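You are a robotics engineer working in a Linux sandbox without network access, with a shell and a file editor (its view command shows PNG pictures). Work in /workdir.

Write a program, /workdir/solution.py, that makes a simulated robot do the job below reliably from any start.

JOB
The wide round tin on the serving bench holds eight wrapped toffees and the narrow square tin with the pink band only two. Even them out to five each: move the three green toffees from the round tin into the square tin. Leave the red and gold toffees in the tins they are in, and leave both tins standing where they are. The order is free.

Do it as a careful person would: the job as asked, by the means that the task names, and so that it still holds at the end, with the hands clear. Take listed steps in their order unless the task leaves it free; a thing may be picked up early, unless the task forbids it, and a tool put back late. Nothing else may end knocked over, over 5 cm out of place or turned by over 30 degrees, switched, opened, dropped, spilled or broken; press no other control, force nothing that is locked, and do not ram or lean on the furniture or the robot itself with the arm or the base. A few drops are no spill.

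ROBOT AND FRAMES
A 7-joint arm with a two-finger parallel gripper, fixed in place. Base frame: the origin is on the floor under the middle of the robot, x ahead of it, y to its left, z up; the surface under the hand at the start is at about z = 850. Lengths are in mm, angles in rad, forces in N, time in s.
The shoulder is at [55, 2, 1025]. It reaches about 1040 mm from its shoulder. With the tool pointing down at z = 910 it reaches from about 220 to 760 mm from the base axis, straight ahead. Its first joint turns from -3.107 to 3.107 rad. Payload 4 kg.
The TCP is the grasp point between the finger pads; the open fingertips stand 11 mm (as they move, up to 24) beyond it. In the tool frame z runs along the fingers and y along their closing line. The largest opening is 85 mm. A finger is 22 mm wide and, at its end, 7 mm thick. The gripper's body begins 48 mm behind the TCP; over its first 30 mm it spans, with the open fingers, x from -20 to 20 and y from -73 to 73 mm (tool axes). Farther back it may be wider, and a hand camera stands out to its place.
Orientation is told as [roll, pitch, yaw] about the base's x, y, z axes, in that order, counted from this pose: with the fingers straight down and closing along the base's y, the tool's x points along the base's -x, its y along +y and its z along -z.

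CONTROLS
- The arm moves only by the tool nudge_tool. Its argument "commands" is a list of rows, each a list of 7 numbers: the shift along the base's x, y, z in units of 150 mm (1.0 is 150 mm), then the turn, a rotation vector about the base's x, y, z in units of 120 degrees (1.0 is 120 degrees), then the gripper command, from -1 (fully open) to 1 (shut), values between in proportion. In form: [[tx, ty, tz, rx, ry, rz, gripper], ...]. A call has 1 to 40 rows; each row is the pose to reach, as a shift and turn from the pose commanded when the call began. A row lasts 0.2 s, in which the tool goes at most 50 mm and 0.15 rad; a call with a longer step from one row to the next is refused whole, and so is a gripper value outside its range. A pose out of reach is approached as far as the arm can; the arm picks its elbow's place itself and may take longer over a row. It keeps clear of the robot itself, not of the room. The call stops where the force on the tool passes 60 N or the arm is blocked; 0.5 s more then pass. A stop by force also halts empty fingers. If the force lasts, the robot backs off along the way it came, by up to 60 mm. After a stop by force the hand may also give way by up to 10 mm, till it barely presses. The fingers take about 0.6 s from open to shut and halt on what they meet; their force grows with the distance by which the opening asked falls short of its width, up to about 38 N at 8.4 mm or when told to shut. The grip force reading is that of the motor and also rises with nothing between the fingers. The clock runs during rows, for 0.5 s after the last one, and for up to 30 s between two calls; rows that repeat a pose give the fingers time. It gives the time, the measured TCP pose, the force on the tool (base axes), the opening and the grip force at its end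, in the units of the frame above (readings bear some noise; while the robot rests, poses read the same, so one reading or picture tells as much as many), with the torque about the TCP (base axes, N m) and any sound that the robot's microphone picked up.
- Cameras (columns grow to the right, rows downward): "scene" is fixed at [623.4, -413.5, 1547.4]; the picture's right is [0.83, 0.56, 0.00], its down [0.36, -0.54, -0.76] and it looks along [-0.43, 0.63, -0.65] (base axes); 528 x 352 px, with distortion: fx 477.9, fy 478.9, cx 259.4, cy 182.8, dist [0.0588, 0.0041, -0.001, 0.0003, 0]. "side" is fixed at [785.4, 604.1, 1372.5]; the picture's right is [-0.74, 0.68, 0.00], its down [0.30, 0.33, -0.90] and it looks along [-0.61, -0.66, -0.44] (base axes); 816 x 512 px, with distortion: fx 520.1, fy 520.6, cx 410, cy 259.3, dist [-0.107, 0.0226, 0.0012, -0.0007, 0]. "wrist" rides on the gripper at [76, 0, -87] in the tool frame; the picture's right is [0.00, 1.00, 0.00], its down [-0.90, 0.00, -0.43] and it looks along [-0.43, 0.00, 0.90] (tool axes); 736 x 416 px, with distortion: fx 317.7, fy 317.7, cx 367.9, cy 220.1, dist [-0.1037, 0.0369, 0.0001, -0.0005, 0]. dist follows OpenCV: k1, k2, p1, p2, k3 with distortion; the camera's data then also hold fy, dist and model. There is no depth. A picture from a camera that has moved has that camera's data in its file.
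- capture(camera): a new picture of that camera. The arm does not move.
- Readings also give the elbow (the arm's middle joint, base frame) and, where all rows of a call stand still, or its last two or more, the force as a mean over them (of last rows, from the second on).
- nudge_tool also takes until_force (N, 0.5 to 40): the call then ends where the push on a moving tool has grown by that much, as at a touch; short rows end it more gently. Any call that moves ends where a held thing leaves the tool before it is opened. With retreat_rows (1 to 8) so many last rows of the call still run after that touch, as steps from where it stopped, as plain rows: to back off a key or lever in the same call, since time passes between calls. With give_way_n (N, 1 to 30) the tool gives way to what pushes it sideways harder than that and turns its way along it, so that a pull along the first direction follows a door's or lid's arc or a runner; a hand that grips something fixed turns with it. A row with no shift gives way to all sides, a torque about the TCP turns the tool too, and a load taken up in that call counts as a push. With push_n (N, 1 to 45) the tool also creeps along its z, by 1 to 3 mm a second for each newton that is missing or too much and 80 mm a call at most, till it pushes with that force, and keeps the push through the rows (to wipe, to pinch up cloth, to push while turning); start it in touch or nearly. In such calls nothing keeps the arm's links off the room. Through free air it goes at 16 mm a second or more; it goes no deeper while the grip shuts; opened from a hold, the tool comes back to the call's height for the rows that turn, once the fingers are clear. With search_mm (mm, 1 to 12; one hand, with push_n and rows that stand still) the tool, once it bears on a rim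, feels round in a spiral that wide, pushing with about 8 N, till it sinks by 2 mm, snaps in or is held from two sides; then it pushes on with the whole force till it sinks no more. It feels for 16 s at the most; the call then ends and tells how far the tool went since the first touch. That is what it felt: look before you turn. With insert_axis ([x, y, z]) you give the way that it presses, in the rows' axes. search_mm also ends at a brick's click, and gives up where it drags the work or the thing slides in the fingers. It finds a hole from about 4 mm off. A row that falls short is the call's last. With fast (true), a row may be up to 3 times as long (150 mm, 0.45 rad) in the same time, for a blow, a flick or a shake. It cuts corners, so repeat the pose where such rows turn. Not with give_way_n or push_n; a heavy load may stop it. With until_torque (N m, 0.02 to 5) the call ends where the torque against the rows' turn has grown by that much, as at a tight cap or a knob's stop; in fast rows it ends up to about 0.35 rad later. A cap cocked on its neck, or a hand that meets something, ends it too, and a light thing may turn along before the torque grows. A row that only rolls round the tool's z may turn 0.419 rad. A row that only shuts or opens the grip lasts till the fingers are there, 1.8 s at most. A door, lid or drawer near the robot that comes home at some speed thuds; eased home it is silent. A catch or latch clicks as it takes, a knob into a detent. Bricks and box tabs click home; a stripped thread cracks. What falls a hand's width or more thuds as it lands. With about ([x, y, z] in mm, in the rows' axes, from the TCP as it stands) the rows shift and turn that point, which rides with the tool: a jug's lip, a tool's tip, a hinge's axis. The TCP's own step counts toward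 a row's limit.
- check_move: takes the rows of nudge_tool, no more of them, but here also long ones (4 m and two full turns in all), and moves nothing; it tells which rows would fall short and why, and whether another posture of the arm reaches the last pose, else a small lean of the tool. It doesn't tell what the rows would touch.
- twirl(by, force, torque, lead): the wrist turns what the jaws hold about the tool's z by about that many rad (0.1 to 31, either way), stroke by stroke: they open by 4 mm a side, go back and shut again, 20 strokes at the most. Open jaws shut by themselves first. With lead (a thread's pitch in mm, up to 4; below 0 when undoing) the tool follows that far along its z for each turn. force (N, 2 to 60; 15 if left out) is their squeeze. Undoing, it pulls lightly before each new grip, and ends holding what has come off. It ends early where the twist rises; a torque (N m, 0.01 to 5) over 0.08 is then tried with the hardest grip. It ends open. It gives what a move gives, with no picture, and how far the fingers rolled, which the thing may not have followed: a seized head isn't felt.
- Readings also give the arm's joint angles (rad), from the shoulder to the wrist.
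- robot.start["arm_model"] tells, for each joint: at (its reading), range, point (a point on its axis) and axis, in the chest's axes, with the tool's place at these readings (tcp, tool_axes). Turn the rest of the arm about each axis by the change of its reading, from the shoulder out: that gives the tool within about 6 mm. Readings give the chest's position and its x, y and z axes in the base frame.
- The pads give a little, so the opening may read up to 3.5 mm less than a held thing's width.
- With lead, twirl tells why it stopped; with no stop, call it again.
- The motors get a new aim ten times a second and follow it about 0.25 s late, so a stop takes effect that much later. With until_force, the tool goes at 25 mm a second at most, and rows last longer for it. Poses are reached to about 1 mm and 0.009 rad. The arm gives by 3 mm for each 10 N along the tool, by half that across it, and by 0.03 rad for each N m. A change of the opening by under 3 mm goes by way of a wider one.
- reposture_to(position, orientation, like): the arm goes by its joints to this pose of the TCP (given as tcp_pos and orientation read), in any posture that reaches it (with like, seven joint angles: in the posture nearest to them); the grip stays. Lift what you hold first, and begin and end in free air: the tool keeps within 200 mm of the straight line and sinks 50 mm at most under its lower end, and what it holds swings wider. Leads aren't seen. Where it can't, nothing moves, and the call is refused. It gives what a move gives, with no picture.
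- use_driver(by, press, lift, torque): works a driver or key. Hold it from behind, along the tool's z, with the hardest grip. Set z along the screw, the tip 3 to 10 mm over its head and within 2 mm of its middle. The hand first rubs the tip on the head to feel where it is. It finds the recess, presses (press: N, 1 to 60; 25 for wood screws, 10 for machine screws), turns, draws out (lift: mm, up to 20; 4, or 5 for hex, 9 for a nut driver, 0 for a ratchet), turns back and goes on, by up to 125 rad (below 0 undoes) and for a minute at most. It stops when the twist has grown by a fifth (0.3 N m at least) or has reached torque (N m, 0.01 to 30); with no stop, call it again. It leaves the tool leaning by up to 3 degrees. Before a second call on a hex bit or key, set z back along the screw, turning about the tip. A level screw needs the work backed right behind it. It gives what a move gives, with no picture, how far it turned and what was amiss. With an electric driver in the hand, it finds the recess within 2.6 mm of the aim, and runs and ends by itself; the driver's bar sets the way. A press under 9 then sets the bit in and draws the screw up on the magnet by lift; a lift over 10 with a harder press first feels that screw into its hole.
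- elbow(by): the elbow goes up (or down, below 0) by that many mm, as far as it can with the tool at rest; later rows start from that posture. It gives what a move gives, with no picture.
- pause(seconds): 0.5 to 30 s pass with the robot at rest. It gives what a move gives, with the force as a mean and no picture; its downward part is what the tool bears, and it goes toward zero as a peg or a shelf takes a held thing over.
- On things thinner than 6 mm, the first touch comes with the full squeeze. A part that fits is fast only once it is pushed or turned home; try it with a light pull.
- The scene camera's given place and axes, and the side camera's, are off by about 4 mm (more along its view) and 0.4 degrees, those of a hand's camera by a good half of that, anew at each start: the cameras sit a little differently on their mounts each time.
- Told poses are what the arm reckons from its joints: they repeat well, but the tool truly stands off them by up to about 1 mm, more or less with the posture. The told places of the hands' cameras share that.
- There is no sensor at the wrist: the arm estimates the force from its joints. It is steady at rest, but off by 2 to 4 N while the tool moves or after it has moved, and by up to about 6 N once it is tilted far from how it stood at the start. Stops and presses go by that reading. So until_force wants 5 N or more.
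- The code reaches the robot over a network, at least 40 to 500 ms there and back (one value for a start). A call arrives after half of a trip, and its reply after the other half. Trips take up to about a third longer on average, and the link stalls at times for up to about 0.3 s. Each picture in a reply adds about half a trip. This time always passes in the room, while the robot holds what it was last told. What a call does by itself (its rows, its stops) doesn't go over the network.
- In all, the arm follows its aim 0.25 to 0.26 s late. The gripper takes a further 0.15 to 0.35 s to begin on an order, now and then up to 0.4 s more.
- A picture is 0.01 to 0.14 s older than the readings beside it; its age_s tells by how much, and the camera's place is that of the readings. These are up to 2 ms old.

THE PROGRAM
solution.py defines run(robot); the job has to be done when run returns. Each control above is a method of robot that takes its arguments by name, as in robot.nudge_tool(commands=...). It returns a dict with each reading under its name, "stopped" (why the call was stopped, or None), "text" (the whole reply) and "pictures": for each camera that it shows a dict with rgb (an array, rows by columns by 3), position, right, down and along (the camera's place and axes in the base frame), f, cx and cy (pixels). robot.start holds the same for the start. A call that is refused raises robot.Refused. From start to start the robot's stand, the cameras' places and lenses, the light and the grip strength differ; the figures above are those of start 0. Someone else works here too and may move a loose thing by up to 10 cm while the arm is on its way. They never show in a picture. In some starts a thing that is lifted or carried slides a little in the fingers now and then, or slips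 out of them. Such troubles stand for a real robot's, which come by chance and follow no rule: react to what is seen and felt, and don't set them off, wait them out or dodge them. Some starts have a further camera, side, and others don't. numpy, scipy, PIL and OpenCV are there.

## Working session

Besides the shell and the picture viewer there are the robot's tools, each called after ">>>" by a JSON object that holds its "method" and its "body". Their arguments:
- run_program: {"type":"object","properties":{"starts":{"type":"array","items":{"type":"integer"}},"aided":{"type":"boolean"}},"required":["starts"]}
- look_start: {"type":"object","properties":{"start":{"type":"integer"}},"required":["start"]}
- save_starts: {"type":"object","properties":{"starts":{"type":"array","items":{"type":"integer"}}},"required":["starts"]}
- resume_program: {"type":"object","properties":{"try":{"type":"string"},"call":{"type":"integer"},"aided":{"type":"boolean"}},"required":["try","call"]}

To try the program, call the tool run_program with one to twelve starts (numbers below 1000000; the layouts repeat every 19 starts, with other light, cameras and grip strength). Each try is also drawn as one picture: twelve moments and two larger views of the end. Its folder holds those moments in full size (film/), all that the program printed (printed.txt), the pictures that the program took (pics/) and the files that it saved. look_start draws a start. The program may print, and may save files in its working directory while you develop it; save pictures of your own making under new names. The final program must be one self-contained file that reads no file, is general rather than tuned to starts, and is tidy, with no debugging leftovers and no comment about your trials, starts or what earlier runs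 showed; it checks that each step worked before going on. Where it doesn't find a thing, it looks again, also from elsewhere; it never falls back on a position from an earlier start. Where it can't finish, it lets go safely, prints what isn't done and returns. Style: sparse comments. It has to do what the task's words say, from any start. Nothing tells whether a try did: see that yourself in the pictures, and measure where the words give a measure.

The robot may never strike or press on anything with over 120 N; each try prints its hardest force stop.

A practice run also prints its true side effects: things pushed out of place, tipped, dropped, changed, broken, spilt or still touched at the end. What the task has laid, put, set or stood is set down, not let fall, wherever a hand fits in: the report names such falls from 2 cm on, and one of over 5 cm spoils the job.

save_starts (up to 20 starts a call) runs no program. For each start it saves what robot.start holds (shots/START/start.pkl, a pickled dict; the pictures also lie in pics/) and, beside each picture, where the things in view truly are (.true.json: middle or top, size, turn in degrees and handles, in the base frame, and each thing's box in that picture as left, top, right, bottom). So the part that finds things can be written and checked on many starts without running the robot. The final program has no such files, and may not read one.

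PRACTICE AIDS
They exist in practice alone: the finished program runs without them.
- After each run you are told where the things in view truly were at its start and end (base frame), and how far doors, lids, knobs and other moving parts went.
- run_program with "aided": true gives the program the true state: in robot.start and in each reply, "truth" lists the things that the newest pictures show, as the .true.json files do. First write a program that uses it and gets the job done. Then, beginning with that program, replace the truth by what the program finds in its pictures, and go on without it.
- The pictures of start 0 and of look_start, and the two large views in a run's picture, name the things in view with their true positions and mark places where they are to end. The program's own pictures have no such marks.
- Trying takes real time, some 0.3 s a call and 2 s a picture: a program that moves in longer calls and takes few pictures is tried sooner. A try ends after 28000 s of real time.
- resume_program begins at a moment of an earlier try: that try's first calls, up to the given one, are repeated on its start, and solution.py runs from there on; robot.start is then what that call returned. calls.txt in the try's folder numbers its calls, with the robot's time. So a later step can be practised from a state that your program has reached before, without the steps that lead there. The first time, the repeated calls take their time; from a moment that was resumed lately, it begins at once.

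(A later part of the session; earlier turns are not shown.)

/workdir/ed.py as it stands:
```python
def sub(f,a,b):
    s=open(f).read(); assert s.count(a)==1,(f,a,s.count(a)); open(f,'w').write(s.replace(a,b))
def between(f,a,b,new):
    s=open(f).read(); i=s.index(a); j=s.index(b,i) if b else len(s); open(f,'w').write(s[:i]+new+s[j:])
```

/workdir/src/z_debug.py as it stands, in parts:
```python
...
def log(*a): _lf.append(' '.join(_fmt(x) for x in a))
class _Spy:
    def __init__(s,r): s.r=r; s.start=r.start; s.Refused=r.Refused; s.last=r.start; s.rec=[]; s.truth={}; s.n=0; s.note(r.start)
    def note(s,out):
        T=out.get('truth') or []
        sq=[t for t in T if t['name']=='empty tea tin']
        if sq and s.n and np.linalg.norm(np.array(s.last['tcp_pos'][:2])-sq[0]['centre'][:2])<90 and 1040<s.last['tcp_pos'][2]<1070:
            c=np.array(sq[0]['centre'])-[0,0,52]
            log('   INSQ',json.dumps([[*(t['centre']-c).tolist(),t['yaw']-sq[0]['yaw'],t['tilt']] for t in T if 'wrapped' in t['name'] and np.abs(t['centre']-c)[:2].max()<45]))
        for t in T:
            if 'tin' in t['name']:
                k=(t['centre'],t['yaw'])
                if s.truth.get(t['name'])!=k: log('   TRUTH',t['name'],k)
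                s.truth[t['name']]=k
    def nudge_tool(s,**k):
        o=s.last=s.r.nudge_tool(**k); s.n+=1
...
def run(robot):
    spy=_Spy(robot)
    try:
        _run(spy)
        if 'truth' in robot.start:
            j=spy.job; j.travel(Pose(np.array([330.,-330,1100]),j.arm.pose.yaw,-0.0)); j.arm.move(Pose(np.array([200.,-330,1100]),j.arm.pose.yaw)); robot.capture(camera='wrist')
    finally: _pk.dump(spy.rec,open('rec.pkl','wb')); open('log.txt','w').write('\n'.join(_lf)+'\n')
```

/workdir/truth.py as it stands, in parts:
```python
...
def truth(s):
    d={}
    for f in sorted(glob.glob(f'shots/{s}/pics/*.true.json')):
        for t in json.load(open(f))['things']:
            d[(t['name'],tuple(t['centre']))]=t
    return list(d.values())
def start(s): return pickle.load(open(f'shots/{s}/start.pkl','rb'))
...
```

>>> {"method": "run_program", "body": {"starts": [100,101,102,103,104,105,106,107,108,109,110,111]}}

```text
start 100: the program ran to its end; ended at 136 s after 69 calls; force stops 0; side effects: none; picture: runs/012_start100/film.png
truly, at the start (base frame, mm): wrapped toffee middle [448.0, 300.0, 860.0], turned 0.0 degrees; empty tea tin middle [420.0, 50.0, 906.0], turned 0.0 degrees; wrapped toffee middle [405.0, 326.0, 860.0], turned 0.0 degrees; wrapped toffee middle [405.0, 274.0, 860.0], turned 0.0 degrees; wrapped toffee middle [363.0, 267.0, 860.0], turned -63.0 degrees; wrapped toffee middle [400.0, 237.0, 860.0], turned -9.0 degrees; tin of toffees middle [420.0, 300.0, 888.0], turned 0.0 degrees; wrapped toffee middle [376.0, 349.0, 860.0], turned -130.0 degrees; wrapped toffee middle [420.0, 366.0, 860.0], turned 180.0 degrees; wrapped toffee middle [420.0, 66.0, 860.0], turned 0.0 degrees; wrapped toffee middle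 [485.0, 314.0, 860.0], turned 111.0 degrees; wrapped toffee middle [420.0, 34.0, 860.0], turned 0.0 degrees
truly, at the end (base frame, mm): wrapped toffee middle [413.0, 27.0, 872.0], turned 6.0 degrees; empty tea tin middle [420.0, 50.0, 906.0], turned 0.0 degrees; wrapped toffee middle [423.0, 64.0, 872.0], turned -15.0 degrees; wrapped toffee middle [425.0, 49.0, 860.0], turned -4.0 degrees; tin of toffees middle [420.0, 300.0, 888.0], turned 0.0 degrees; wrapped toffee middle [363.0, 267.0, 860.0], turned -63.0 degrees; wrapped toffee middle [376.0, 349.0, 860.0], turned -130.0 degrees; wrapped toffee middle [400.0, 237.0, 860.0], turned -9.0 degrees; wrapped toffee middle [420.0, 366.0, 860.0], turned 180.0 degrees; wrapped toffee middle [485.0, 314.0, 860.0], turned 111.0 degrees; coffee capsule middle [580.0, 440.0, 863.0], turned 25.0 degrees; wrapped toffee middle [420.0, 30.0, 860.0], turned 0.0 degrees; cream candle button middle [620.0, 519.0, 887.0], slid to -0.0 (shut 0.0, open 2.0); coffee capsule middle [665.0, 440.0, 863.0], turned 25.0 degrees; tea bag middle [575.0, 60.0, 853.0]; battery candle middle [620.0, 530.0, 879.0], turned 0.0 degrees
truly, parts that move: cream candle button slides from 0 (shut) to 2 (open) mm: -0 at the start, -0 to -0 on the way, -0 at the end
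Done: the three green toffees are in the square tin.

start 101: the program ran to its end; ended at 135 s after 69 calls; force stops 0; side effects: none; picture: runs/012_start101/film.png
truly, at the start (base frame, mm): wrapped toffee middle [448.0, 250.0, 860.0], turned 0.0 degrees; empty tea tin middle [420.0, 0.0, 906.0], turned 0.0 degrees; wrapped toffee middle [405.0, 276.0, 860.0], turned 0.0 degrees; wrapped toffee middle [405.0, 224.0, 860.0], turned 0.0 degrees; wrapped toffee middle [363.0, 217.0, 860.0], turned -63.0 degrees; tin of toffees middle [420.0, 250.0, 888.0], turned 0.0 degrees; wrapped toffee middle [400.0, 187.0, 860.0], turned -9.0 degrees; wrapped toffee middle [376.0, 299.0, 860.0], turned -130.0 degrees; wrapped toffee middle [420.0, 316.0, 860.0], turned 180.0 degrees; wrapped toffee middle [485.0, 264.0, 860.0], turned 111.0 degrees; wrapped toffee middle [420.0, -16.0, 860.0], turned 0.0 degrees
truly, at the end (base frame, mm): wrapped toffee middle [414.0, -16.0, 872.0], turned 48.0 degrees; empty tea tin middle [420.0, 0.0, 906.0], turned 0.0 degrees; wrapped toffee middle [419.0, 7.0, 875.0], turned 3.0 degrees; wrapped toffee middle [413.0, 5.0, 861.0], turned 0.0 degrees; tin of toffees middle [420.0, 250.0, 888.0], turned 0.0 degrees; wrapped toffee middle [362.0, 216.0, 860.0], turned -61.0 degrees; wrapped toffee middle [376.0, 299.0, 860.0], turned -130.0 degrees; wrapped toffee middle [400.0, 186.0, 860.0], turned -9.0 degrees; wrapped toffee middle [420.0, 316.0, 860.0], turned -180.0 degrees; wrapped toffee middle [485.0, 264.0, 860.0], turned 111.0 degrees; coffee capsule middle [580.0, 390.0, 863.0], turned 25.0 degrees; cream candle button middle [620.0, 469.0, 887.0], slid to -0.0 (shut 0.0, open 2.0); coffee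 capsule middle [665.0, 390.0, 863.0], turned 25.0 degrees; tea bag middle [575.0, 10.0, 853.0]; battery candle middle [620.0, 480.0, 879.0], turned 0.0 degrees
truly, parts that move: cream candle button slides from 0 (shut) to 2 (open) mm: -0 at the start, -0 to -0 on the way, -0 at the end
Done: the three green toffees are in the square tin.

start 102: the program ran to its end; ended at 147 s after 73 calls; force stops 0; side effects: none; picture: runs/012_start102/film.png
truly, at the start (base frame, mm): wrapped toffee middle [498.0, 250.0, 860.0], turned 0.0 degrees; empty tea tin middle [470.0, 0.0, 906.0], turned 0.0 degrees; wrapped toffee middle [455.0, 276.0, 860.0], turned 0.0 degrees; wrapped toffee middle [455.0, 224.0, 860.0], turned 0.0 degrees; wrapped toffee middle [413.0, 217.0, 860.0], turned -63.0 degrees; wrapped toffee middle [450.0, 187.0, 860.0], turned -9.0 degrees; tin of toffees middle [470.0, 250.0, 888.0], turned 0.0 degrees; wrapped toffee middle [426.0, 299.0, 860.0], turned -130.0 degrees; wrapped toffee middle [470.0, 316.0, 860.0], turned 180.0 degrees; wrapped toffee middle [470.0, 16.0, 860.0], turned 0.0 degrees; wrapped toffee middle [535.0, 264.0, 860.0], turned 111.0 degrees
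truly, at the end (base frame, mm): wrapped toffee middle [468.0, 16.0, 873.0], turned -8.0 degrees; empty tea tin middle [470.0, 0.0, 906.0], turned 0.0 degrees; wrapped toffee middle [469.0, -12.0, 872.0], turned -32.0 degrees; wrapped toffee middle [466.0, 2.0, 860.0], turned 2.0 degrees; tin of toffees middle [470.0, 250.0, 888.0], turned 0.0 degrees; wrapped toffee middle [413.0, 217.0, 860.0], turned -63.0 degrees; wrapped toffee middle [426.0, 299.0, 860.0], turned -130.0 degrees; wrapped toffee middle [450.0, 187.0, 860.0], turned -9.0 degrees; wrapped toffee middle [470.0, 316.0, 860.0], turned -180.0 degrees; wrapped toffee middle [535.0, 264.0, 860.0], turned 111.0 degrees; coffee capsule middle [630.0, 390.0, 863.0], turned 25.0 degrees; coffee capsule middle [715.0, 390.0, 863.0], turned 25.0 degrees; tea bag middle [625.0, 10.0, 853.0]; battery candle middle [670.0, 480.0, 879.0], turned 0.0 degrees
truly, parts that move: cream candle button slides from 0 (shut) to 2 (open) mm: -0 at the start, -0 to -0 on the way, -0 at the end
Done: the three green toffees are in the square tin.

start 103: the program ran to its end; ended at 122 s after 69 calls; force stops 0; side effects: none; picture: runs/012_start103/film.png
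truly, at the start (base frame, mm): wrapped toffee middle [448.0, 300.0, 860.0], turned 0.0 degrees; empty tea tin middle [420.0, 50.0, 906.0], turned 0.0 degrees; wrapped toffee middle [405.0, 326.0, 860.0], turned 0.0 degrees; wrapped toffee middle [405.0, 274.0, 860.0], turned 0.0 degrees; wrapped toffee middle [363.0, 267.0, 860.0], turned -63.0 degrees; wrapped toffee middle [376.0, 349.0, 860.0], turned -130.0 degrees; tin of toffees middle [420.0, 300.0, 888.0], turned 0.0 degrees; wrapped toffee middle [400.0, 237.0, 860.0], turned -9.0 degrees; wrapped toffee middle [420.0, 366.0, 860.0], turned 180.0 degrees; wrapped toffee middle [485.0, 314.0, 860.0], turned 111.0 degrees; wrapped toffee middle [420.0, 66.0, 860.0], turned 0.0 degrees
truly, at the end (base frame, mm): wrapped toffee middle [402.0, 48.0, 860.0], turned -15.0 degrees; empty tea tin middle [420.0, 50.0, 906.0], turned 0.0 degrees; wrapped toffee middle [425.0, 41.0, 871.0], turned 10.0 degrees; wrapped toffee middle [429.0, 57.0, 861.0], turned -10.0 degrees; tin of toffees middle [420.0, 300.0, 888.0], turned 0.0 degrees; wrapped toffee middle [363.0, 267.0, 860.0], turned -63.0 degrees; wrapped toffee middle [376.0, 349.0, 860.0], turned -130.0 degrees; wrapped toffee middle [400.0, 237.0, 860.0], turned -9.0 degrees; wrapped toffee middle [420.0, 366.0, 860.0], turned -180.0 degrees; wrapped toffee middle [485.0, 314.0, 860.0], turned 111.0 degrees; wrapped toffee middle [423.0, 73.0, 860.0], turned -9.0 degrees; coffee capsule middle [580.0, 440.0, 863.0], turned 25.0 degrees; cream candle button middle [620.0, 519.0, 887.0], slid to -0.0 (shut 0.0, open 2.0); coffee capsule middle [665.0, 440.0, 863.0], turned 25.0 degrees; tea bag middle [575.0, 60.0, 853.0]; battery candle middle [620.0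, 530.0, 879.0], turned 0.0 degrees
truly, parts that move: cream candle button slides from 0 (shut) to 2 (open) mm: -0 at the start, -0 to -0 on the way, -0 at the end
Done: the three green toffees are in the square tin.

start 104: the program ran to its end; ended at 132 s after 69 calls; force stops 0; side effects: none; picture: runs/012_start104/film.png
truly, at the start (base frame, mm): wrapped toffee middle [498.0, 250.0, 860.0], turned 0.0 degrees; empty tea tin middle [470.0, 0.0, 906.0], turned 0.0 degrees; wrapped toffee middle [455.0, 276.0, 860.0], turned 0.0 degrees; wrapped toffee middle [455.0, 224.0, 860.0], turned 0.0 degrees; wrapped toffee middle [413.0, 217.0, 860.0], turned -63.0 degrees; wrapped toffee middle [450.0, 187.0, 860.0], turned -9.0 degrees; tin of toffees middle [470.0, 250.0, 888.0], turned 0.0 degrees; wrapped toffee middle [426.0, 299.0, 860.0], turned -130.0 degrees; wrapped toffee middle [470.0, 316.0, 860.0], turned 180.0 degrees; wrapped toffee middle [535.0, 264.0, 860.0], turned 111.0 degrees; tea bag middle [625.0, 10.0, 853.0]; tea bag middle [615.0, -65.0, 853.0]
truly, at the end (base frame, mm): wrapped toffee middle [471.0, -2.0, 860.0], turned -2.0 degrees; empty tea tin middle [470.0, 0.0, 906.0], turned 0.0 degrees; wrapped toffee middle [470.0, -1.0, 887.0], turned 0.0 degrees; wrapped toffee middle [469.0, 4.0, 873.0], turned 0.0 degrees; tin of toffees middle [470.0, 250.0, 888.0], turned 0.0 degrees; wrapped toffee middle [413.0, 217.0, 860.0], turned -62.0 degrees; wrapped toffee middle [426.0, 299.0, 860.0], turned -130.0 degrees; wrapped toffee middle [450.0, 187.0, 860.0], turned -9.0 degrees; wrapped toffee middle [470.0, 316.0, 860.0], turned -180.0 degrees; wrapped toffee middle [535.0, 264.0, 860.0],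 turned 111.0 degrees; coffee capsule middle [630.0, 390.0, 863.0], turned 25.0 degrees; cream candle button middle [670.0, 469.0, 887.0], slid to -0.0 (shut 0.0, open 2.0); coffee capsule middle [715.0, 390.0, 863.0], turned 25.0 degrees; tea bag middle [625.0, 10.0, 853.0]; battery candle middle [670.0, 480.0, 879.0], turned 0.0 degrees
truly, parts that move: cream candle button slides from 0 (shut) to 2 (open) mm: -0 at the start, -0 to -0 on the way, -0 at the end
Done: the three green toffees are in the square tin.

start 105: the program ran to its end; ended at 122 s after 69 calls; force stops 0; side effects: none; picture: runs/012_start105/film.png
truly, at the start (base frame, mm): wrapped toffee middle [448.0, 300.0, 860.0], turned 0.0 degrees; empty tea tin middle [420.0, 50.0, 906.0], turned 0.0 degrees; wrapped toffee middle [405.0, 326.0, 860.0], turned 0.0 degrees; wrapped toffee middle [405.0, 274.0, 860.0], turned 0.0 degrees; wrapped toffee middle [363.0, 267.0, 860.0], turned -63.0 degrees; wrapped toffee middle [376.0, 349.0, 860.0], turned -130.0 degrees; tin of toffees middle [420.0, 300.0, 888.0], turned 0.0 degrees; wrapped toffee middle [400.0, 237.0, 860.0], turned -9.0 degrees; wrapped toffee middle [420.0, 366.0, 860.0], turned 180.0 degrees; wrapped toffee middle [485.0, 314.0, 860.0], turned 111.0 degrees
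truly, at the end (base frame, mm): wrapped toffee middle [443.0, 44.0, 867.0], turned 79.0 degrees; empty tea tin middle [420.0, 50.0, 906.0], turned 0.0 degrees; wrapped toffee middle [418.0, 60.0, 873.0], turned -13.0 degrees; wrapped toffee middle [422.0, 53.0, 860.0], turned 1.0 degrees; tin of toffees middle [420.0, 300.0, 888.0], turned 0.0 degrees; wrapped toffee middle [363.0, 267.0, 860.0], turned -63.0 degrees; wrapped toffee middle [376.0, 349.0, 860.0], turned -130.0 degrees; wrapped toffee middle [400.0, 237.0, 860.0], turned -9.0 degrees; wrapped toffee middle [420.0, 366.0, 860.0], turned -180.0 degrees; wrapped toffee middle [485.0, 314.0, 860.0], turned 111.0 degrees; coffee capsule middle [580.0, 440.0, 863.0], turned 25.0 degrees; coffee capsule middle [665.0, 440.0, 863.0], turned 25.0 degrees; tea bag middle [575.0, 60.0, 853.0]; battery candle middle [620.0, 530.0, 879.0], turned 0.0 degrees
truly, parts that move: cream candle button slides from 0 (shut) to 2 (open) mm: -0 at the start, -0 to -0 on the way, -0 at the end; top serving bench drawer slides from 0 (shut) to 638 (open) mm: 0 at the start, 0 to 0 on the way, 0 at the end
Done: the three green toffees are in the square tin.

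start 106: the program ran to its end; ended at 157 s after 69 calls; force stops 0; side effects: none; picture: runs/012_start106/film.png
truly, at the start (base frame, mm): wrapped toffee middle [498.0, 250.0, 860.0], turned 0.0 degrees; empty tea tin middle [470.0, 0.0, 906.0], turned 0.0 degrees; wrapped toffee middle [455.0, 276.0, 860.0], turned 0.0 degrees; wrapped toffee middle [455.0, 224.0, 860.0], turned 0.0 degrees; wrapped toffee middle [470.0, -16.0, 860.0], turned 0.0 degrees; wrapped toffee middle [470.0, 16.0, 860.0], turned 0.0 degrees; wrapped toffee middle [450.0, 187.0, 860.0], turned -9.0 degrees; tea bag middle [615.0, -65.0, 853.0]; tea bag middle [625.0, 10.0, 853.0]; wrapped toffee middle [413.0, 217.0, 860.0], turned -63.0 degrees; tin of toffees middle [470.0, 250.0, 888.0], turned 0.0 degrees; mug middle [680.0, -140.0, 897.0], turned -110.0 degrees; wrapped toffee middle [535.0, 264.0, 860.0], turned 111.0 degrees; wrapped toffee middle [426.0, 299.0, 860.0], turned -130.0 degrees; mug middle [660.0, -270.0, 897.0], turned -60.0 degrees; wrapped toffee middle [470.0, 316.0, 860.0], turned 180.0 degrees
truly, at the end (base frame, mm): wrapped toffee middle [472.0, -7.0, 872.0], turned -34.0 degrees; empty tea tin middle [470.0, 0.0, 906.0], turned 0.0 degrees; wrapped toffee middle [470.0, -1.0, 884.0], turned 2.0 degrees; wrapped toffee middle [467.0, -2.0, 860.0], turned 6.0 degrees; tin of toffees middle [470.0, 250.0, 888.0], turned 0.0 degrees; wrapped toffee middle [413.0, 217.0, 860.0], turned -63.0 degrees; wrapped toffee middle [426.0, 299.0, 860.0], turned -130.0 degrees; wrapped toffee middle [450.0, 187.0, 860.0], turned -9.0 degrees; wrapped toffee middle [470.0, 316.0, 860.0], turned 180.0 degrees; wrapped toffee middle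 [535.0, 264.0, 860.0], turned 111.0 degrees; wrapped toffee middle [470.0, 22.0, 860.0], turned 13.0 degrees; coffee capsule middle [630.0, 390.0, 863.0], turned 25.0 degrees; cream candle button middle [670.0, 469.0, 887.0], slid to -0.0 (shut 0.0, open 2.0); coffee capsule middle [715.0, 390.0, 863.0], turned 25.0 degrees; tea bag middle [625.0, 10.0, 853.0]; battery candle middle [670.0, 480.0, 879.0], turned 0.0 degrees
truly, parts that move: cream candle button slides from 0 (shut) to 2 (open) mm: -0 at the start, -0 to -0 on the way, -0 at the end
Done: the three green toffees are in the square tin.

start 107: the program ran to its end; ended at 141 s after 69 calls; force stops 0; side effects: none; picture: runs/012_start107/film.png
truly, at the start (base frame, mm): wrapped toffee middle [448.0, 300.0, 860.0], turned 0.0 degrees; empty tea tin middle [420.0, 50.0, 906.0], turned 0.0 degrees; wrapped toffee middle [405.0, 326.0, 860.0], turned 0.0 degrees; wrapped toffee middle [405.0, 274.0, 860.0], turned 0.0 degrees; wrapped toffee middle [420.0, 34.0, 860.0], turned 0.0 degrees; wrapped toffee middle [420.0, 66.0, 860.0], turned 0.0 degrees; tea bag middle [565.0, -15.0, 853.0]; mug middle [630.0, -90.0, 897.0], turned -110.0 degrees; tea bag middle [575.0, 60.0, 853.0]; mug middle [610.0, -220.0, 897.0], turned -60.0 degrees
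truly, at the end (base frame, mm): wrapped toffee middle [420.0, 48.0, 884.0], turned 0.0 degrees; empty tea tin middle [420.0, 50.0, 906.0], turned 0.0 degrees; wrapped toffee middle [419.0, 54.0, 872.0], turned -11.0 degrees; tin of toffees middle [420.0, 300.0, 888.0], turned 0.0 degrees; wrapped toffee middle [363.0, 267.0, 860.0], turned -63.0 degrees; wrapped toffee middle [376.0, 349.0, 860.0], turned -130.0 degrees; wrapped toffee middle [400.0, 237.0, 860.0], turned -9.0 degrees; wrapped toffee middle [420.0, 366.0, 860.0], turned -180.0 degrees; wrapped toffee middle [485.0, 314.0, 860.0], turned 111.0 degrees; coffee capsule middle [580.0, 440.0, 863.0], turned 25.0 degrees; cream candle button middle [620.0, 519.0, 887.0], slid to -0.0 (shut 0.0, open 2.0); coffee capsule middle [665.0, 440.0, 863.0], turned 25.0 degrees; tea bag middle [575.0, 60.0, 853.0]; battery candle middle [620.0, 530.0, 879.0], turned 0.0 degrees
truly, parts that move: cream candle button slides from 0 (shut) to 2 (open) mm: -0 at the start, -0 to -0 on the way, -0 at the end
Done: the three green toffees are in the square tin.

start 108: the program ran to its end; ended at 132 s after 69 calls; force stops 0; side effects: none; picture: runs/012_start108/film.png
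truly, at the start (base frame, mm): wrapped toffee middle [448.0, 300.0, 860.0], turned 0.0 degrees; empty tea tin middle [420.0, 50.0, 906.0], turned 0.0 degrees; wrapped toffee middle [405.0, 326.0, 860.0], turned 0.0 degrees; wrapped toffee middle [405.0, 274.0, 860.0], turned 0.0 degrees; wrapped toffee middle [363.0, 267.0, 860.0], turned -63.0 degrees; tin of toffees middle [420.0, 300.0, 888.0], turned 0.0 degrees; wrapped toffee middle [400.0, 237.0, 860.0], turned -9.0 degrees; wrapped toffee middle [376.0, 349.0, 860.0], turned -130.0 degrees; wrapped toffee middle [420.0, 366.0, 860.0], turned 180.0 degrees; wrapped toffee middle [485.0, 314.0, 860.0], turned 111.0 degrees
truly, at the end (base frame, mm): wrapped toffee middle [420.0, 35.0, 872.0], turned 31.0 degrees; empty tea tin middle [420.0, 50.0, 906.0], turned 0.0 degrees; wrapped toffee middle [400.0, 63.0, 868.0], turned 26.0 degrees; wrapped toffee middle [419.0, 50.0, 860.0], turned -1.0 degrees; tin of toffees middle [420.0, 300.0, 888.0], turned 0.0 degrees; wrapped toffee middle [363.0, 267.0, 860.0], turned -63.0 degrees; wrapped toffee middle [376.0, 349.0, 860.0], turned -130.0 degrees; wrapped toffee middle [400.0, 237.0, 860.0], turned -9.0 degrees; wrapped toffee middle [420.0, 366.0, 860.0], turned -180.0 degrees; wrapped toffee middle [485.0, 314.0, 860.0], turned 111.0 degrees; coffee capsule middle [580.0, 440.0, 863.0], turned 25.0 degrees; cream candle button middle [620.0, 519.0, 887.0], slid to -0.0 (shut 0.0, open 2.0); coffee capsule middle [665.0, 440.0, 863.0], turned 25.0 degrees; tea bag middle [575.0, 60.0, 853.0]; battery candle middle [620.0, 530.0, 879.0], turned 0.0 degrees
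truly, parts that move: cream candle button slides from 0 (shut) to 2 (open) mm: -0 at the start, -0 to -0 on the way, -0 at the end
Done: the three green toffees are in the square tin.

start 109: the program ran to its end; ended at 125 s after 69 calls; force stops 0; side effects: none; picture: runs/012_start109/film.png
truly, at the start (base frame, mm): wrapped toffee middle [448.0, 300.0, 860.0], turned 0.0 degrees; empty tea tin middle [420.0, 50.0, 906.0], turned 0.0 degrees; wrapped toffee middle [405.0, 326.0, 860.0], turned 0.0 degrees; wrapped toffee middle [405.0, 274.0, 860.0], turned 0.0 degrees; wrapped toffee middle [376.0, 349.0, 860.0], turned -130.0 degrees; wrapped toffee middle [363.0, 267.0, 860.0], turned -63.0 degrees; tin of toffees middle [420.0, 300.0, 888.0], turned 0.0 degrees; wrapped toffee middle [420.0, 366.0, 860.0], turned 180.0 degrees; wrapped toffee middle [400.0, 237.0, 860.0], turned -9.0 degrees
truly, at the end (base frame, mm): wrapped toffee middle [407.0, 25.0, 875.0], turned -19.0 degrees; empty tea tin middle [420.0, 50.0, 906.0], turned 0.0 degrees; wrapped toffee middle [424.0, 53.0, 872.0], turned 0.0 degrees; wrapped toffee middle [423.0, 51.0, 860.0], turned -20.0 degrees; tin of toffees middle [420.0, 300.0, 888.0], turned 0.0 degrees; wrapped toffee middle [363.0, 267.0, 860.0], turned -63.0 degrees; wrapped toffee middle [376.0, 349.0, 860.0], turned -130.0 degrees; wrapped toffee middle [400.0, 237.0, 860.0], turned -9.0 degrees; wrapped toffee middle [420.0, 366.0, 860.0], turned 180.0 degrees; wrapped toffee middle [485.0, 314.0, 860.0], turned 111.0 degrees; wrapped toffee middle [420.0, 70.0, 860.0], turned 2.0 degrees; coffee capsule middle [580.0, 440.0, 863.0], turned 25.0 degrees; coffee capsule middle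 [665.0, 440.0, 863.0], turned 25.0 degrees; tea bag middle [575.0, 60.0, 853.0]; battery candle middle [620.0, 530.0, 879.0], turned 0.0 degrees
truly, parts that move: cream candle button slides from 0 (shut) to 2 (open) mm: -0 at the start, -0 to -0 on the way, -0 at the end; top serving bench drawer slides from 0 (shut) to 638 (open) mm: 0 at the start, 0 to 0 on the way, 0 at the end
Done: the three green toffees are in the square tin.

start 110: the program ran to its end; ended at 122 s after 69 calls; force stops 0; side effects: none; picture: runs/012_start110/film.png
truly, at the start (base frame, mm): wrapped toffee middle [448.0, 300.0, 860.0], turned 0.0 degrees; empty tea tin middle [420.0, 50.0, 906.0], turned 0.0 degrees; wrapped toffee middle [405.0, 326.0, 860.0], turned 0.0 degrees; wrapped toffee middle [405.0, 274.0, 860.0], turned 0.0 degrees; tin of toffees middle [420.0, 300.0, 888.0], turned 0.0 degrees; wrapped toffee middle [400.0, 237.0, 860.0], turned -9.0 degrees; wrapped toffee middle [363.0, 267.0, 860.0], turned -63.0 degrees; wrapped toffee middle [376.0, 349.0, 860.0], turned -130.0 degrees; wrapped toffee middle [485.0, 314.0, 860.0], turned 111.0 degrees; wrapped toffee middle [420.0, 366.0, 860.0], turned 180.0 degrees; wrapped toffee middle [420.0, 34.0, 860.0], turned 0.0 degrees; tea bag middle [575.0, 60.0, 853.0]; coffee capsule middle [580.0, 440.0, 863.0], turned 25.0 degrees; tea bag middle [565.0, -15.0, 853.0]; coffee capsule middle [665.0, 440.0, 863.0], turned 25.0 degrees; cream candle button middle [620.0, 519.0, 887.0], slid to -0.0 (shut 0.0, open 2.0)
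truly, at the end (base frame, mm): wrapped toffee middle [408.0, 41.0, 866.0], turned -4.0 degrees; empty tea tin middle [420.0, 50.0, 906.0], turned 0.0 degrees; wrapped toffee middle [445.0, 64.0, 861.0], turned -79.0 degrees; wrapped toffee middle [418.0, 55.0, 860.0], turned -20.0 degrees; tin of toffees middle [420.0, 300.0, 888.0], turned 0.0 degrees; wrapped toffee middle [363.0, 267.0, 860.0], turned -63.0 degrees; wrapped toffee middle [376.0, 349.0, 860.0], turned -130.0 degrees; wrapped toffee middle [400.0, 237.0, 860.0], turned -9.0 degrees; wrapped toffee middle [420.0, 366.0, 860.0], turned 180.0 degrees; wrapped toffee middle [485.0, 314.0, 860.0], turned 111.0 degrees; coffee capsule middle [580.0, 440.0, 863.0], turned 25.0 degrees; cream candle button middle [620.0, 519.0, 887.0], slid to -0.0 (shut 0.0, open 2.0); coffee capsule middle [665.0, 440.0, 863.0], turned 25.0 degrees; tea bag middle [575.0, 60.0, 853.0]; battery candle middle [620.0, 530.0, 879.0], turned 0.0 degrees
truly, parts that move: cream candle button slides from 0 (shut) to 2 (open) mm: -0 at the start, -0 to -0 on the way, -0 at the end
Done: the three green toffees are in the square tin.

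start 111: the program ran to its end; ended at 127 s after 69 calls; force stops 0; side effects: none; picture: runs/012_start111/film.png
truly, at the start (base frame, mm): wrapped toffee middle [448.0, 300.0, 860.0], turned 0.0 degrees; empty tea tin middle [420.0, 50.0, 906.0], turned 0.0 degrees; wrapped toffee middle [405.0, 326.0, 860.0], turned 0.0 degrees; wrapped toffee middle [405.0, 274.0, 860.0], turned 0.0 degrees; wrapped toffee middle [363.0, 267.0, 860.0], turned -63.0 degrees; wrapped toffee middle [376.0, 349.0, 860.0], turned -130.0 degrees; tin of toffees middle [420.0, 300.0, 888.0], turned 0.0 degrees; wrapped toffee middle [400.0, 237.0, 860.0], turned -9.0 degrees; wrapped toffee middle [420.0, 366.0, 860.0], turned 180.0 degrees; wrapped toffee middle [485.0, 314.0, 860.0], turned 111.0 degrees
truly, at the end (base frame, mm): empty tea tin middle [420.0, 50.0, 906.0], turned 0.0 degrees; wrapped toffee middle [421.0, 34.0, 872.0], turned 7.0 degrees; wrapped toffee middle [421.0, 49.0, 860.0], turned 3.0 degrees; tin of toffees middle [420.0, 300.0, 888.0], turned 0.0 degrees; wrapped toffee middle [363.0, 267.0, 860.0], turned -63.0 degrees; wrapped toffee middle [376.0, 349.0, 860.0], turned -130.0 degrees; wrapped toffee middle [400.0, 237.0, 860.0], turned -9.0 degrees; wrapped toffee middle [420.0, 366.0, 860.0], turned -180.0 degrees; wrapped toffee middle [485.0, 314.0, 860.0], turned 111.0 degrees; wrapped toffee middle [420.0, 69.0, 860.0], turned 8.0 degrees; coffee capsule middle [580.0, 440.0, 863.0], turned 25.0 degrees; coffee capsule middle [665.0, 440.0, 863.0], turned 25.0 degrees; tea bag middle [575.0, 60.0, 853.0]; battery candle middle [620.0, 530.0, 879.0], turned 0.0 degrees
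truly, parts that move: cream candle button slides from 0 (shut) to 2 (open) mm: -0 at the start, -0 to -0 on the way, -0 at the end
Done: the three green toffees are in the square tin.
```

```bash
cd /workdir && cat > src/y_fault.py <<'E'


class _Fault:
    """dev only: lets the toffee go at random moments of the carry"""
    def __init__(s,r,spy):
        s.r=r; s.spy=spy; s.start=r.start; s.Refused=r.Refused
        s.rng=np.random.default_rng(int(r.start['pictures']['wrist']['rgb'].sum())); s.left=3; s.plan=None; s.was=False
    def __getattr__(s,k): return getattr(s.r,k)
    def nudge_tool(s,commands,**k):
        arm=s.spy.job.arm; C=np.array(commands); d=C[-1,:3]*150
        if not arm.holding or arm.reading['grip_force']<10 or arm.opening>40 or C[0,6]<1: s.was=False; return s.r.nudge_tool(commands=commands,**k)
        if not s.was:
            s.was=True; s.plan=s.rng.choice(['rise','cross','cross','none']) if s.left else 'none'
        kind='rise' if d[2]>50 else 'cross' if np.linalg.norm(d[:2])>60 else 'other'
        if kind!=s.plan: return s.r.nudge_tool(commands=commands,**k)
        s.left-=1; s.plan=None
        n=int(s.rng.integers(0,max(1,len(C)-2))); C[n:,6]=1-2*(arm.opening+12)/85; C=C[:n+4]
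        o=s.r.nudge_tool(commands=C.tolist(),**k)
        o=s.r.nudge_tool(commands=[[0,0,0,0,0,0,1]]*3); o['stopped']='fault'
        log('FAULT',kind,n,o['tcp_pos']); return o
E
python3 - <<'E'
from ed import *
sub('src/z_debug.py','''    spy=_Spy(robot)
''','''    spy=_Spy(robot)
    if '_Fault' in globals(): spy.r=_Fault(robot,spy)
''')
sub('src/z_debug.py','''        for t in T:
            if 'tin' in t['name']:''','''        for t in T:
            if 'wrapped' in t['name'] and t['centre'][2]<900 and all(np.linalg.norm(np.array(t['centre'][:2])-v[0][:2])>(88 if k=='tin of toffees' else 45) for k,v in s.truth.items()) and len(s.truth)==2:
                key=tuple(t['centre'])
                if key not in s.loose: s.loose.add(key); log('   LOOSE',t['centre'],t['yaw'],t['tilt'])
        for t in T:
            if 'tin' in t['name']:''')
sub('src/z_debug.py','s.truth={};','s.truth={}; s.loose=set();')
E
cat > build.sh <<'E'
if [ "$1" = dev ]; then cat src/[a-f]_*.py $2 src/z_debug.py > solution.py
else cat src/[a-f]_*.py | grep -vE '^\s*log\(|# dev$' > solution.py; fi
python3 -c "import ast;ast.parse(open('solution.py').read())"
E
sh build.sh dev src/y_fault.py
```

```text
(no output)
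```

>>> {"method": "run_program", "body": {"starts": [0,1,2,3,4,5,6,7], "aided": true}}

```text
start 0: the program ran to its end; ended at 275 s after 160 calls; force stops 0; side effects: toffee was pushed out of place; toffee was pushed out of place; toffee was pushed out of place; toffee was pushed out of place; cookie tin was to be left alone; picture: runs/013_start0/film.png
truly, at the start (base frame, mm): wrapped toffee middle [448.0, 250.0, 860.0], turned 0.0 degrees; empty tea tin middle [420.0, 0.0, 906.0], turned 0.0 degrees; wrapped toffee middle [405.0, 276.0, 860.0], turned 0.0 degrees; wrapped toffee middle [405.0, 224.0, 860.0], turned 0.0 degrees; wrapped toffee middle [420.0, -16.0, 860.0], turned 0.0 degrees; wrapped toffee middle [420.0, 16.0, 860.0], turned 0.0 degrees; wrapped toffee middle [400.0, 187.0, 860.0], turned -9.0 degrees; tea bag middle [565.0, -65.0, 853.0]; tea bag middle [575.0, 10.0, 853.0]; wrapped toffee middle [363.0, 217.0, 860.0], turned -63.0 degrees; mug middle [630.0, -140.0, 897.0], turned -110.0 degrees; tin of toffees middle [420.0, 250.0, 888.0], turned 0.0 degrees; wrapped toffee middle [485.0, 264.0, 860.0], turned 111.0 degrees; mug middle [610.0, -270.0, 897.0], turned -60.0 degrees; wrapped toffee middle [376.0, 299.0, 860.0], turned -130.0 degrees; milk jug middle [730.0, 20.0, 900.0], turned -100.0 degrees
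truly, at the end (base frame, mm): wrapped toffee middle [407.0, 8.0, 866.0], turned 12.0 degrees; empty tea tin middle [420.0, 0.0, 906.0], turned 0.0 degrees; wrapped toffee middle [410.0, 127.0, 857.0], turned 164.0 degrees; wrapped toffee middle [416.0, -5.0, 860.0], turned 26.0 degrees
truly, parts that move: cream candle button slides from 0 (shut) to 2 (open) mm: -0 at the start, -0 to -0 on the way, -0 at the end
Gave up: the hand could not be brought into the square tin.
Not done: only 2 of the three green toffees are known to be in the square tin.

start 1: the program ran to its end; ended at 212 s after 109 calls; force stops 0; side effects: none; picture: runs/013_start1/film.png
truly, at the start (base frame, mm): wrapped toffee middle [498.0, 250.0, 860.0], turned 0.0 degrees; empty tea tin middle [470.0, 0.0, 906.0], turned 0.0 degrees; wrapped toffee middle [455.0, 276.0, 860.0], turned 0.0 degrees; wrapped toffee middle [455.0, 224.0, 860.0], turned 0.0 degrees; wrapped toffee middle [470.0, 16.0, 860.0], turned 0.0 degrees; wrapped toffee middle [470.0, -16.0, 860.0], turned 0.0 degrees; wrapped toffee middle [450.0, 187.0, 860.0], turned -9.0 degrees; wrapped toffee middle [413.0, 217.0, 860.0], turned -63.0 degrees; tin of toffees middle [470.0, 250.0, 888.0], turned 0.0 degrees; tea bag middle [625.0, 10.0, 853.0]; tea bag middle [615.0, -65.0, 853.0]; wrapped toffee middle [426.0, 299.0, 860.0], turned -130.0 degrees; wrapped toffee middle [535.0, 264.0, 860.0], turned 111.0 degrees; mug middle [680.0, -140.0, 897.0], turned -110.0 degrees
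truly, at the end (base frame, mm): wrapped toffee middle [483.0, -8.0, 860.0], turned 0.0 degrees; empty tea tin middle [470.0, 0.0, 906.0], turned 0.0 degrees; wrapped toffee middle [469.0, 11.0, 868.0], turned 160.0 degrees; wrapped toffee middle [448.0, -1.0, 860.0], turned -104.0 degrees
truly, parts that move: cream candle button slides from 0 (shut) to 2 (open) mm: -0 at the start, -0 to -0 on the way, -0 at the end
Done: the three green toffees are in the square tin.

start 2: the program ran to its end; ended at 435 s after 179 calls; force stops 0; side effects: none; picture: runs/013_start2/film.png
truly, at the start (base frame, mm): wrapped toffee middle [448.0, 300.0, 860.0], turned 0.0 degrees; empty tea tin middle [420.0, 50.0, 906.0], turned 0.0 degrees; wrapped toffee middle [405.0, 326.0, 860.0], turned 0.0 degrees; wrapped toffee middle [405.0, 274.0, 860.0], turned 0.0 degrees; wrapped toffee middle [376.0, 349.0, 860.0], turned -130.0 degrees; wrapped toffee middle [363.0, 267.0, 860.0], turned -63.0 degrees; tin of toffees middle [420.0, 300.0, 888.0], turned 0.0 degrees; wrapped toffee middle [420.0, 366.0, 860.0], turned 180.0 degrees; wrapped toffee middle [400.0, 237.0, 860.0], turned -9.0 degrees; wrapped toffee middle [485.0, 314.0, 860.0], turned 111.0 degrees
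truly, at the end (base frame, mm): wrapped toffee middle [442.0, 230.0, 860.0], turned -1.0 degrees; empty tea tin middle [420.0, 50.0, 906.0], turned 0.0 degrees; wrapped toffee middle [441.0, 43.0, 864.0], turned 55.0 degrees; wrapped toffee middle [422.0, 56.0, 861.0], turned -165.0 degrees
truly, parts that move: cream candle button slides from 0 (shut) to 2 (open) mm: -0 at the start, -0 to -0 on the way, -0 at the end; top serving bench drawer slides from 0 (shut) to 638 (open) mm: 0 at the start, 0 to 0 on the way, 0 at the end
Gave up: no further green toffee could be found and taken.
Not done: only 2 of the three green toffees are known to be in the square tin.

start 3: the program ran to its end; ended at 211 s after 128 calls; force stops 0; side effects: none; picture: runs/013_start3/film.png
truly, at the start (base frame, mm): wrapped toffee middle [448.0, 250.0, 860.0], turned 0.0 degrees; empty tea tin middle [420.0, 0.0, 906.0], turned 0.0 degrees; wrapped toffee middle [405.0, 276.0, 860.0], turned 0.0 degrees; wrapped toffee middle [405.0, 224.0, 860.0], turned 0.0 degrees; wrapped toffee middle [363.0, 217.0, 860.0], turned -63.0 degrees; wrapped toffee middle [400.0, 187.0, 860.0], turned -9.0 degrees; tin of toffees middle [420.0, 250.0, 888.0], turned 0.0 degrees; wrapped toffee middle [376.0, 299.0, 860.0], turned -130.0 degrees; wrapped toffee middle [420.0, 316.0, 860.0], turned 180.0 degrees; wrapped toffee middle [485.0, 264.0, 860.0], turned 111.0 degrees; tea bag middle [575.0, 10.0, 853.0]; coffee capsule middle [580.0, 390.0, 863.0], turned 25.0 degrees
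truly, at the end (base frame, mm): wrapped toffee middle [421.0, -8.0, 861.0], turned -6.0 degrees; empty tea tin middle [420.0, 0.0, 906.0], turned 0.0 degrees; wrapped toffee middle [420.0, -25.0, 872.0], turned 1.0 degrees
truly, parts that move: cream candle button slides from 0 (shut) to 2 (open) mm: -0 at the start, -0 to -0 on the way, -0 at the end; top serving bench drawer slides from 0 (shut) to 638 (open) mm: 0 at the start, 0 to 0 on the way, 0 at the end
Done: the three green toffees are in the square tin.

start 4: the program ran to its end; ended at 238 s after 134 calls; force stops 0; side effects: none; picture: runs/013_start4/film.png
truly, at the start (base frame, mm): wrapped toffee middle [498.0, 250.0, 860.0], turned 0.0 degrees; empty tea tin middle [470.0, 0.0, 906.0], turned 0.0 degrees; wrapped toffee middle [455.0, 276.0, 860.0], turned 0.0 degrees; wrapped toffee middle [455.0, 224.0, 860.0], turned 0.0 degrees; wrapped toffee middle [426.0, 299.0, 860.0], turned -130.0 degrees; wrapped toffee middle [413.0, 217.0, 860.0], turned -63.0 degrees; tin of toffees middle [470.0, 250.0, 888.0], turned 0.0 degrees; wrapped toffee middle [470.0, 316.0, 860.0], turned 180.0 degrees
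truly, at the end (base frame, mm): empty tea tin middle [470.0, 0.0, 906.0], turned 0.0 degrees; wrapped toffee middle [478.0, 1.0, 860.0], turned 19.0 degrees; wrapped toffee middle [444.0, 0.0, 861.0], turned -100.0 degrees
truly, parts that move: cream candle button slides from 0 (shut) to 2 (open) mm: -0 at the start, -0 to -0 on the way, -0 at the end
Done: the three green toffees are in the square tin.

start 5: the program ran to its end; ended at 314 s after 158 calls; force stops 0; side effects: none; picture: runs/013_start5/film.png
truly, at the start (base frame, mm): wrapped toffee middle [448.0, 300.0, 860.0], turned 0.0 degrees; empty tea tin middle [420.0, 50.0, 906.0], turned 0.0 degrees; wrapped toffee middle [405.0, 326.0, 860.0], turned 0.0 degrees; wrapped toffee middle [405.0, 274.0, 860.0], turned 0.0 degrees; wrapped toffee middle [363.0, 267.0, 860.0], turned -63.0 degrees; wrapped toffee middle [376.0, 349.0, 860.0], turned -130.0 degrees; tin of toffees middle [420.0, 300.0, 888.0], turned 0.0 degrees; wrapped toffee middle [400.0, 237.0, 860.0], turned -9.0 degrees; wrapped toffee middle [420.0, 366.0, 860.0], turned 180.0 degrees
truly, at the end (base frame, mm): wrapped toffee middle [471.0, 119.0, 856.0], turned -153.0 degrees; empty tea tin middle [420.0, 50.0, 906.0], turned 0.0 degrees; wrapped toffee middle [426.0, 46.0, 861.0], turned 6.0 degrees; wrapped toffee middle [485.0, 278.0, 860.0], turned 32.0 degrees
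truly, parts that move: cream candle button slides from 0 (shut) to 2 (open) mm: -0 at the start, -0 to -0 on the way, -0 at the end; top serving bench drawer slides from 0 (shut) to 638 (open) mm: 0 at the start, 0 to 0 on the way, 0 at the end
Gave up: no further green toffee could be found and taken.
Not done: only 1 of the three green toffees are known to be in the square tin.

start 6: the program ran to its end; ended at 330 s after 170 calls; force stops 0; side effects: toffee was pushed out of place; toffee was pushed out of place; toffee was pushed out of place; cookie tin was pushed out of place; toffee was pushed out of place; toffee was pushed out of place; picture: runs/013_start6/film.png
truly, at the start (base frame, mm): wrapped toffee middle [448.0, 250.0, 860.0], turned 0.0 degrees; empty tea tin middle [420.0, 0.0, 906.0], turned 0.0 degrees; wrapped toffee middle [405.0, 276.0, 860.0], turned 0.0 degrees; wrapped toffee middle [405.0, 224.0, 860.0], turned 0.0 degrees; wrapped toffee middle [376.0, 299.0, 860.0], turned -130.0 degrees; wrapped toffee middle [363.0, 217.0, 860.0], turned -63.0 degrees; tin of toffees middle [420.0, 250.0, 888.0], turned 0.0 degrees; wrapped toffee middle [420.0, 316.0, 860.0], turned 180.0 degrees; wrapped toffee middle [400.0, 187.0, 860.0], turned -9.0 degrees; wrapped toffee middle [485.0, 264.0, 860.0], turned 111.0 degrees
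truly, at the end (base frame, mm): wrapped toffee middle [401.0, 14.0, 868.0], turned -170.0 degrees; empty tea tin middle [420.0, 0.0, 906.0], turned 0.0 degrees; wrapped toffee middle [427.0, 9.0, 860.0], turned -5.0 degrees; wrapped toffee middle [406.0, -10.0, 860.0], turned 68.0 degrees
truly, parts that move: cream candle button slides from 0 (shut) to 2 (open) mm: -0 at the start, -0 to -0 on the way, -0 at the end
Done: the three green toffees are in the square tin.

start 7: the program ran to its end; ended at 185 s after 86 calls; force stops 0; side effects: none; picture: runs/013_start7/film.png
truly, at the start (base frame, mm): wrapped toffee middle [498.0, 250.0, 860.0], turned 0.0 degrees; empty tea tin middle [470.0, 0.0, 906.0], turned 0.0 degrees; wrapped toffee middle [455.0, 276.0, 860.0], turned 0.0 degrees; wrapped toffee middle [455.0, 224.0, 860.0], turned 0.0 degrees; wrapped toffee middle [413.0, 217.0, 860.0], turned -63.0 degrees; wrapped toffee middle [450.0, 187.0, 860.0], turned -9.0 degrees; tin of toffees middle [470.0, 250.0, 888.0], turned 0.0 degrees; wrapped toffee middle [426.0, 299.0, 860.0], turned -130.0 degrees; wrapped toffee middle [470.0, 316.0, 860.0], turned 180.0 degrees; wrapped toffee middle [535.0, 264.0, 860.0], turned 111.0 degrees; tea bag middle [625.0, 10.0, 853.0]; tea bag middle [615.0, -65.0, 853.0]
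truly, at the end (base frame, mm): wrapped toffee middle [477.0, -8.0, 872.0], turned 19.0 degrees; empty tea tin middle [470.0, 0.0, 906.0], turned 0.0 degrees; wrapped toffee middle [453.0, 22.0, 867.0], turned 16.0 degrees; wrapped toffee middle [471.0, -1.0, 860.0], turned 13.0 degrees
truly, parts that move: cream candle button slides from 0 (shut) to 2 (open) mm: -0 at the start, -0 to -0 on the way, -0 at the end
Done: the three green toffees are in the square tin.
```

```bash
cd /workdir && sh build.sh && cp solution.py safe_solution.py && grep -vE "^   #.* pic|^measure|INSQ|^change" runs/013_start0/log.txt | cut -c1-150 | awk '/FAULT|LOOSE|TRUTH|^grasp|^hand|^hover|^touch|^square|^round|^bench|stopped/' | head -70
```

```text
   TRUTH empty tea tin ((420.00 0.00 906.00) 0.00)
   TRUTH tin of toffees ((420.00 250.00 888.00) 0.00)
square 0 ()
round (([448.1 247.1] 0.00 0.65) ([405.5 220.7] 0.00 0.63) ([405.5 272.9] 0.00 0.56))
grasp (Pose([448.1 247.1 877.8] -3.14 0 0) 27.00)
   #19 mv 42.10 (448.60 247.90 878.00) (0.00 0.00 3.14) op 26.90 q7 -1.02 stopped in row 8: the force on the tool changed by as much a 
touch 0.23
FAULT cross 4 (419.40 -2.30 1019.40)
   LOOSE (424.00 53.00 856.00) -42.00 0
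square 0 ()
round (([405.2 220.7] 0.00 0.63) ([404.6 272.3] 0.00 0.56))
grasp (Pose([404.6 270.7 879.1] -3.14 0 -0.07) 27.00)
   #36 mv 72.90 (406.00 272.70 879.20) (-0.07 -0.00 3.13) op 26.90 q7 -0.77 stopped in row 8: the force on the tool changed by as much a 
touch 0.05
FAULT cross 2 (417.50 36.20 1019.80)
   LOOSE (420.00 148.00 857.00) -154.00 90
square 0 ()
round (([405.3 220.8] 0.00 0.62))
grasp (Pose([405.3 222.4 879.1] 3.14 0 0.07) 27.00)
   #53 mv 101.50 (406.60 224.40 879.10) (0.07 -0.00 3.14) op 26.90 q7 -0.79 stopped in row 8: the force on the tool changed by as much a 
touch -0.00
hand 0.91
hover 0.89 [-0.   0.4]
square 1 (0.69)
round ()
bench [423.3  51.3] 0.75
grasp (Pose([423.9  62.5 878.3] 1.92 0.25 0.14) 33.34)
   #75 mv 140.30 (423.20 63.10 878.60) (0.14 0.25 1.92) op 32.60 q7 -1.89 stopped in row 9: the force on the tool changed by as much a 
touch 0.36
FAULT rise 0 (428.20 91.00 973.80)
   LOOSE (397.00 68.00 856.00) -66.00 0
square 1 (0.69)
round ()
bench [396.6  65.9] 0.72
grasp (Pose([394.4  70.7 875.8] -4.33 0.25 0) 27.00)
   #93 mv 172.60 (394.50 72.20 876.10) (0.00 0.25 1.96) op 26.90 q7 -2.08 stopped in row 8: the force on the tool changed by as much a 
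touch 0.36
hand 0.56
hover 1.00 [ 0.1 -0.3]
square 2 (0.79)
round ()
bench [419.1 146.4] 0.61
grasp (Pose([419.4 137.6 873.3] 4.75 0.12 0) 42.49)
square 2 (0.79)
round ()
bench [418.  145.5] 0.59
grasp (Pose([418.5 148.7 876.3] -3.10 0 0.14) 33.34)
   #125 mv 230.20 (418.80 149.70 880.10) (0.14 0.00 -3.10) op 33.60 q7 -0.91 stopped in row 6: the force on the tool changed by as much a 
touch 3.85
   TRUTH tin of toffees ((420.00 92.00 1028.00) 1.00)
hand 0.34
hover 0.67 [-0.4 -0.4]
   TRUTH tin of toffees ((355.00 94.00 1059.00) 2.00)
square 2 (0.81)
   TRUTH tin of toffees ((420.00 92.00 1029.00) 1.00)
hand 0.32
hover 0.69 [-0.1 -0.2]
   TRUTH tin of toffees ((354.00 92.00 1060.00) 2.00)
square 2 (0.78)
   TRUTH tin of toffees ((420.00 93.00 1029.00) 1.00)
hand 0.29
hover 0.70 [-0.2 -0.6]
   #139 mv 249.30 (419.40 -2.30 993.80) (0.00 0.00 3.13) op 16.60 q7 -0.17 stopped in row 8: the force on the tool changed by as much a 
   TRUTH tin of toffees ((354.00 93.00 1059.00) 2.00)
square 2 (0.80)
   TRUTH tin of toffees ((420.00 92.00 1028.00) 1.00)
hand 0.33
hover 0.70 [-0.6 -0.2]
   #145 mv 255.70 (420.30 -1.50 993.80) (-0.00 0.00 3.14) op 16.60 q7 -0.15 stopped in row 8: the force on the tool changed by as much a 
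   TRUTH tin of toffees ((355.00 92.00 1059.00) 2.00)
```

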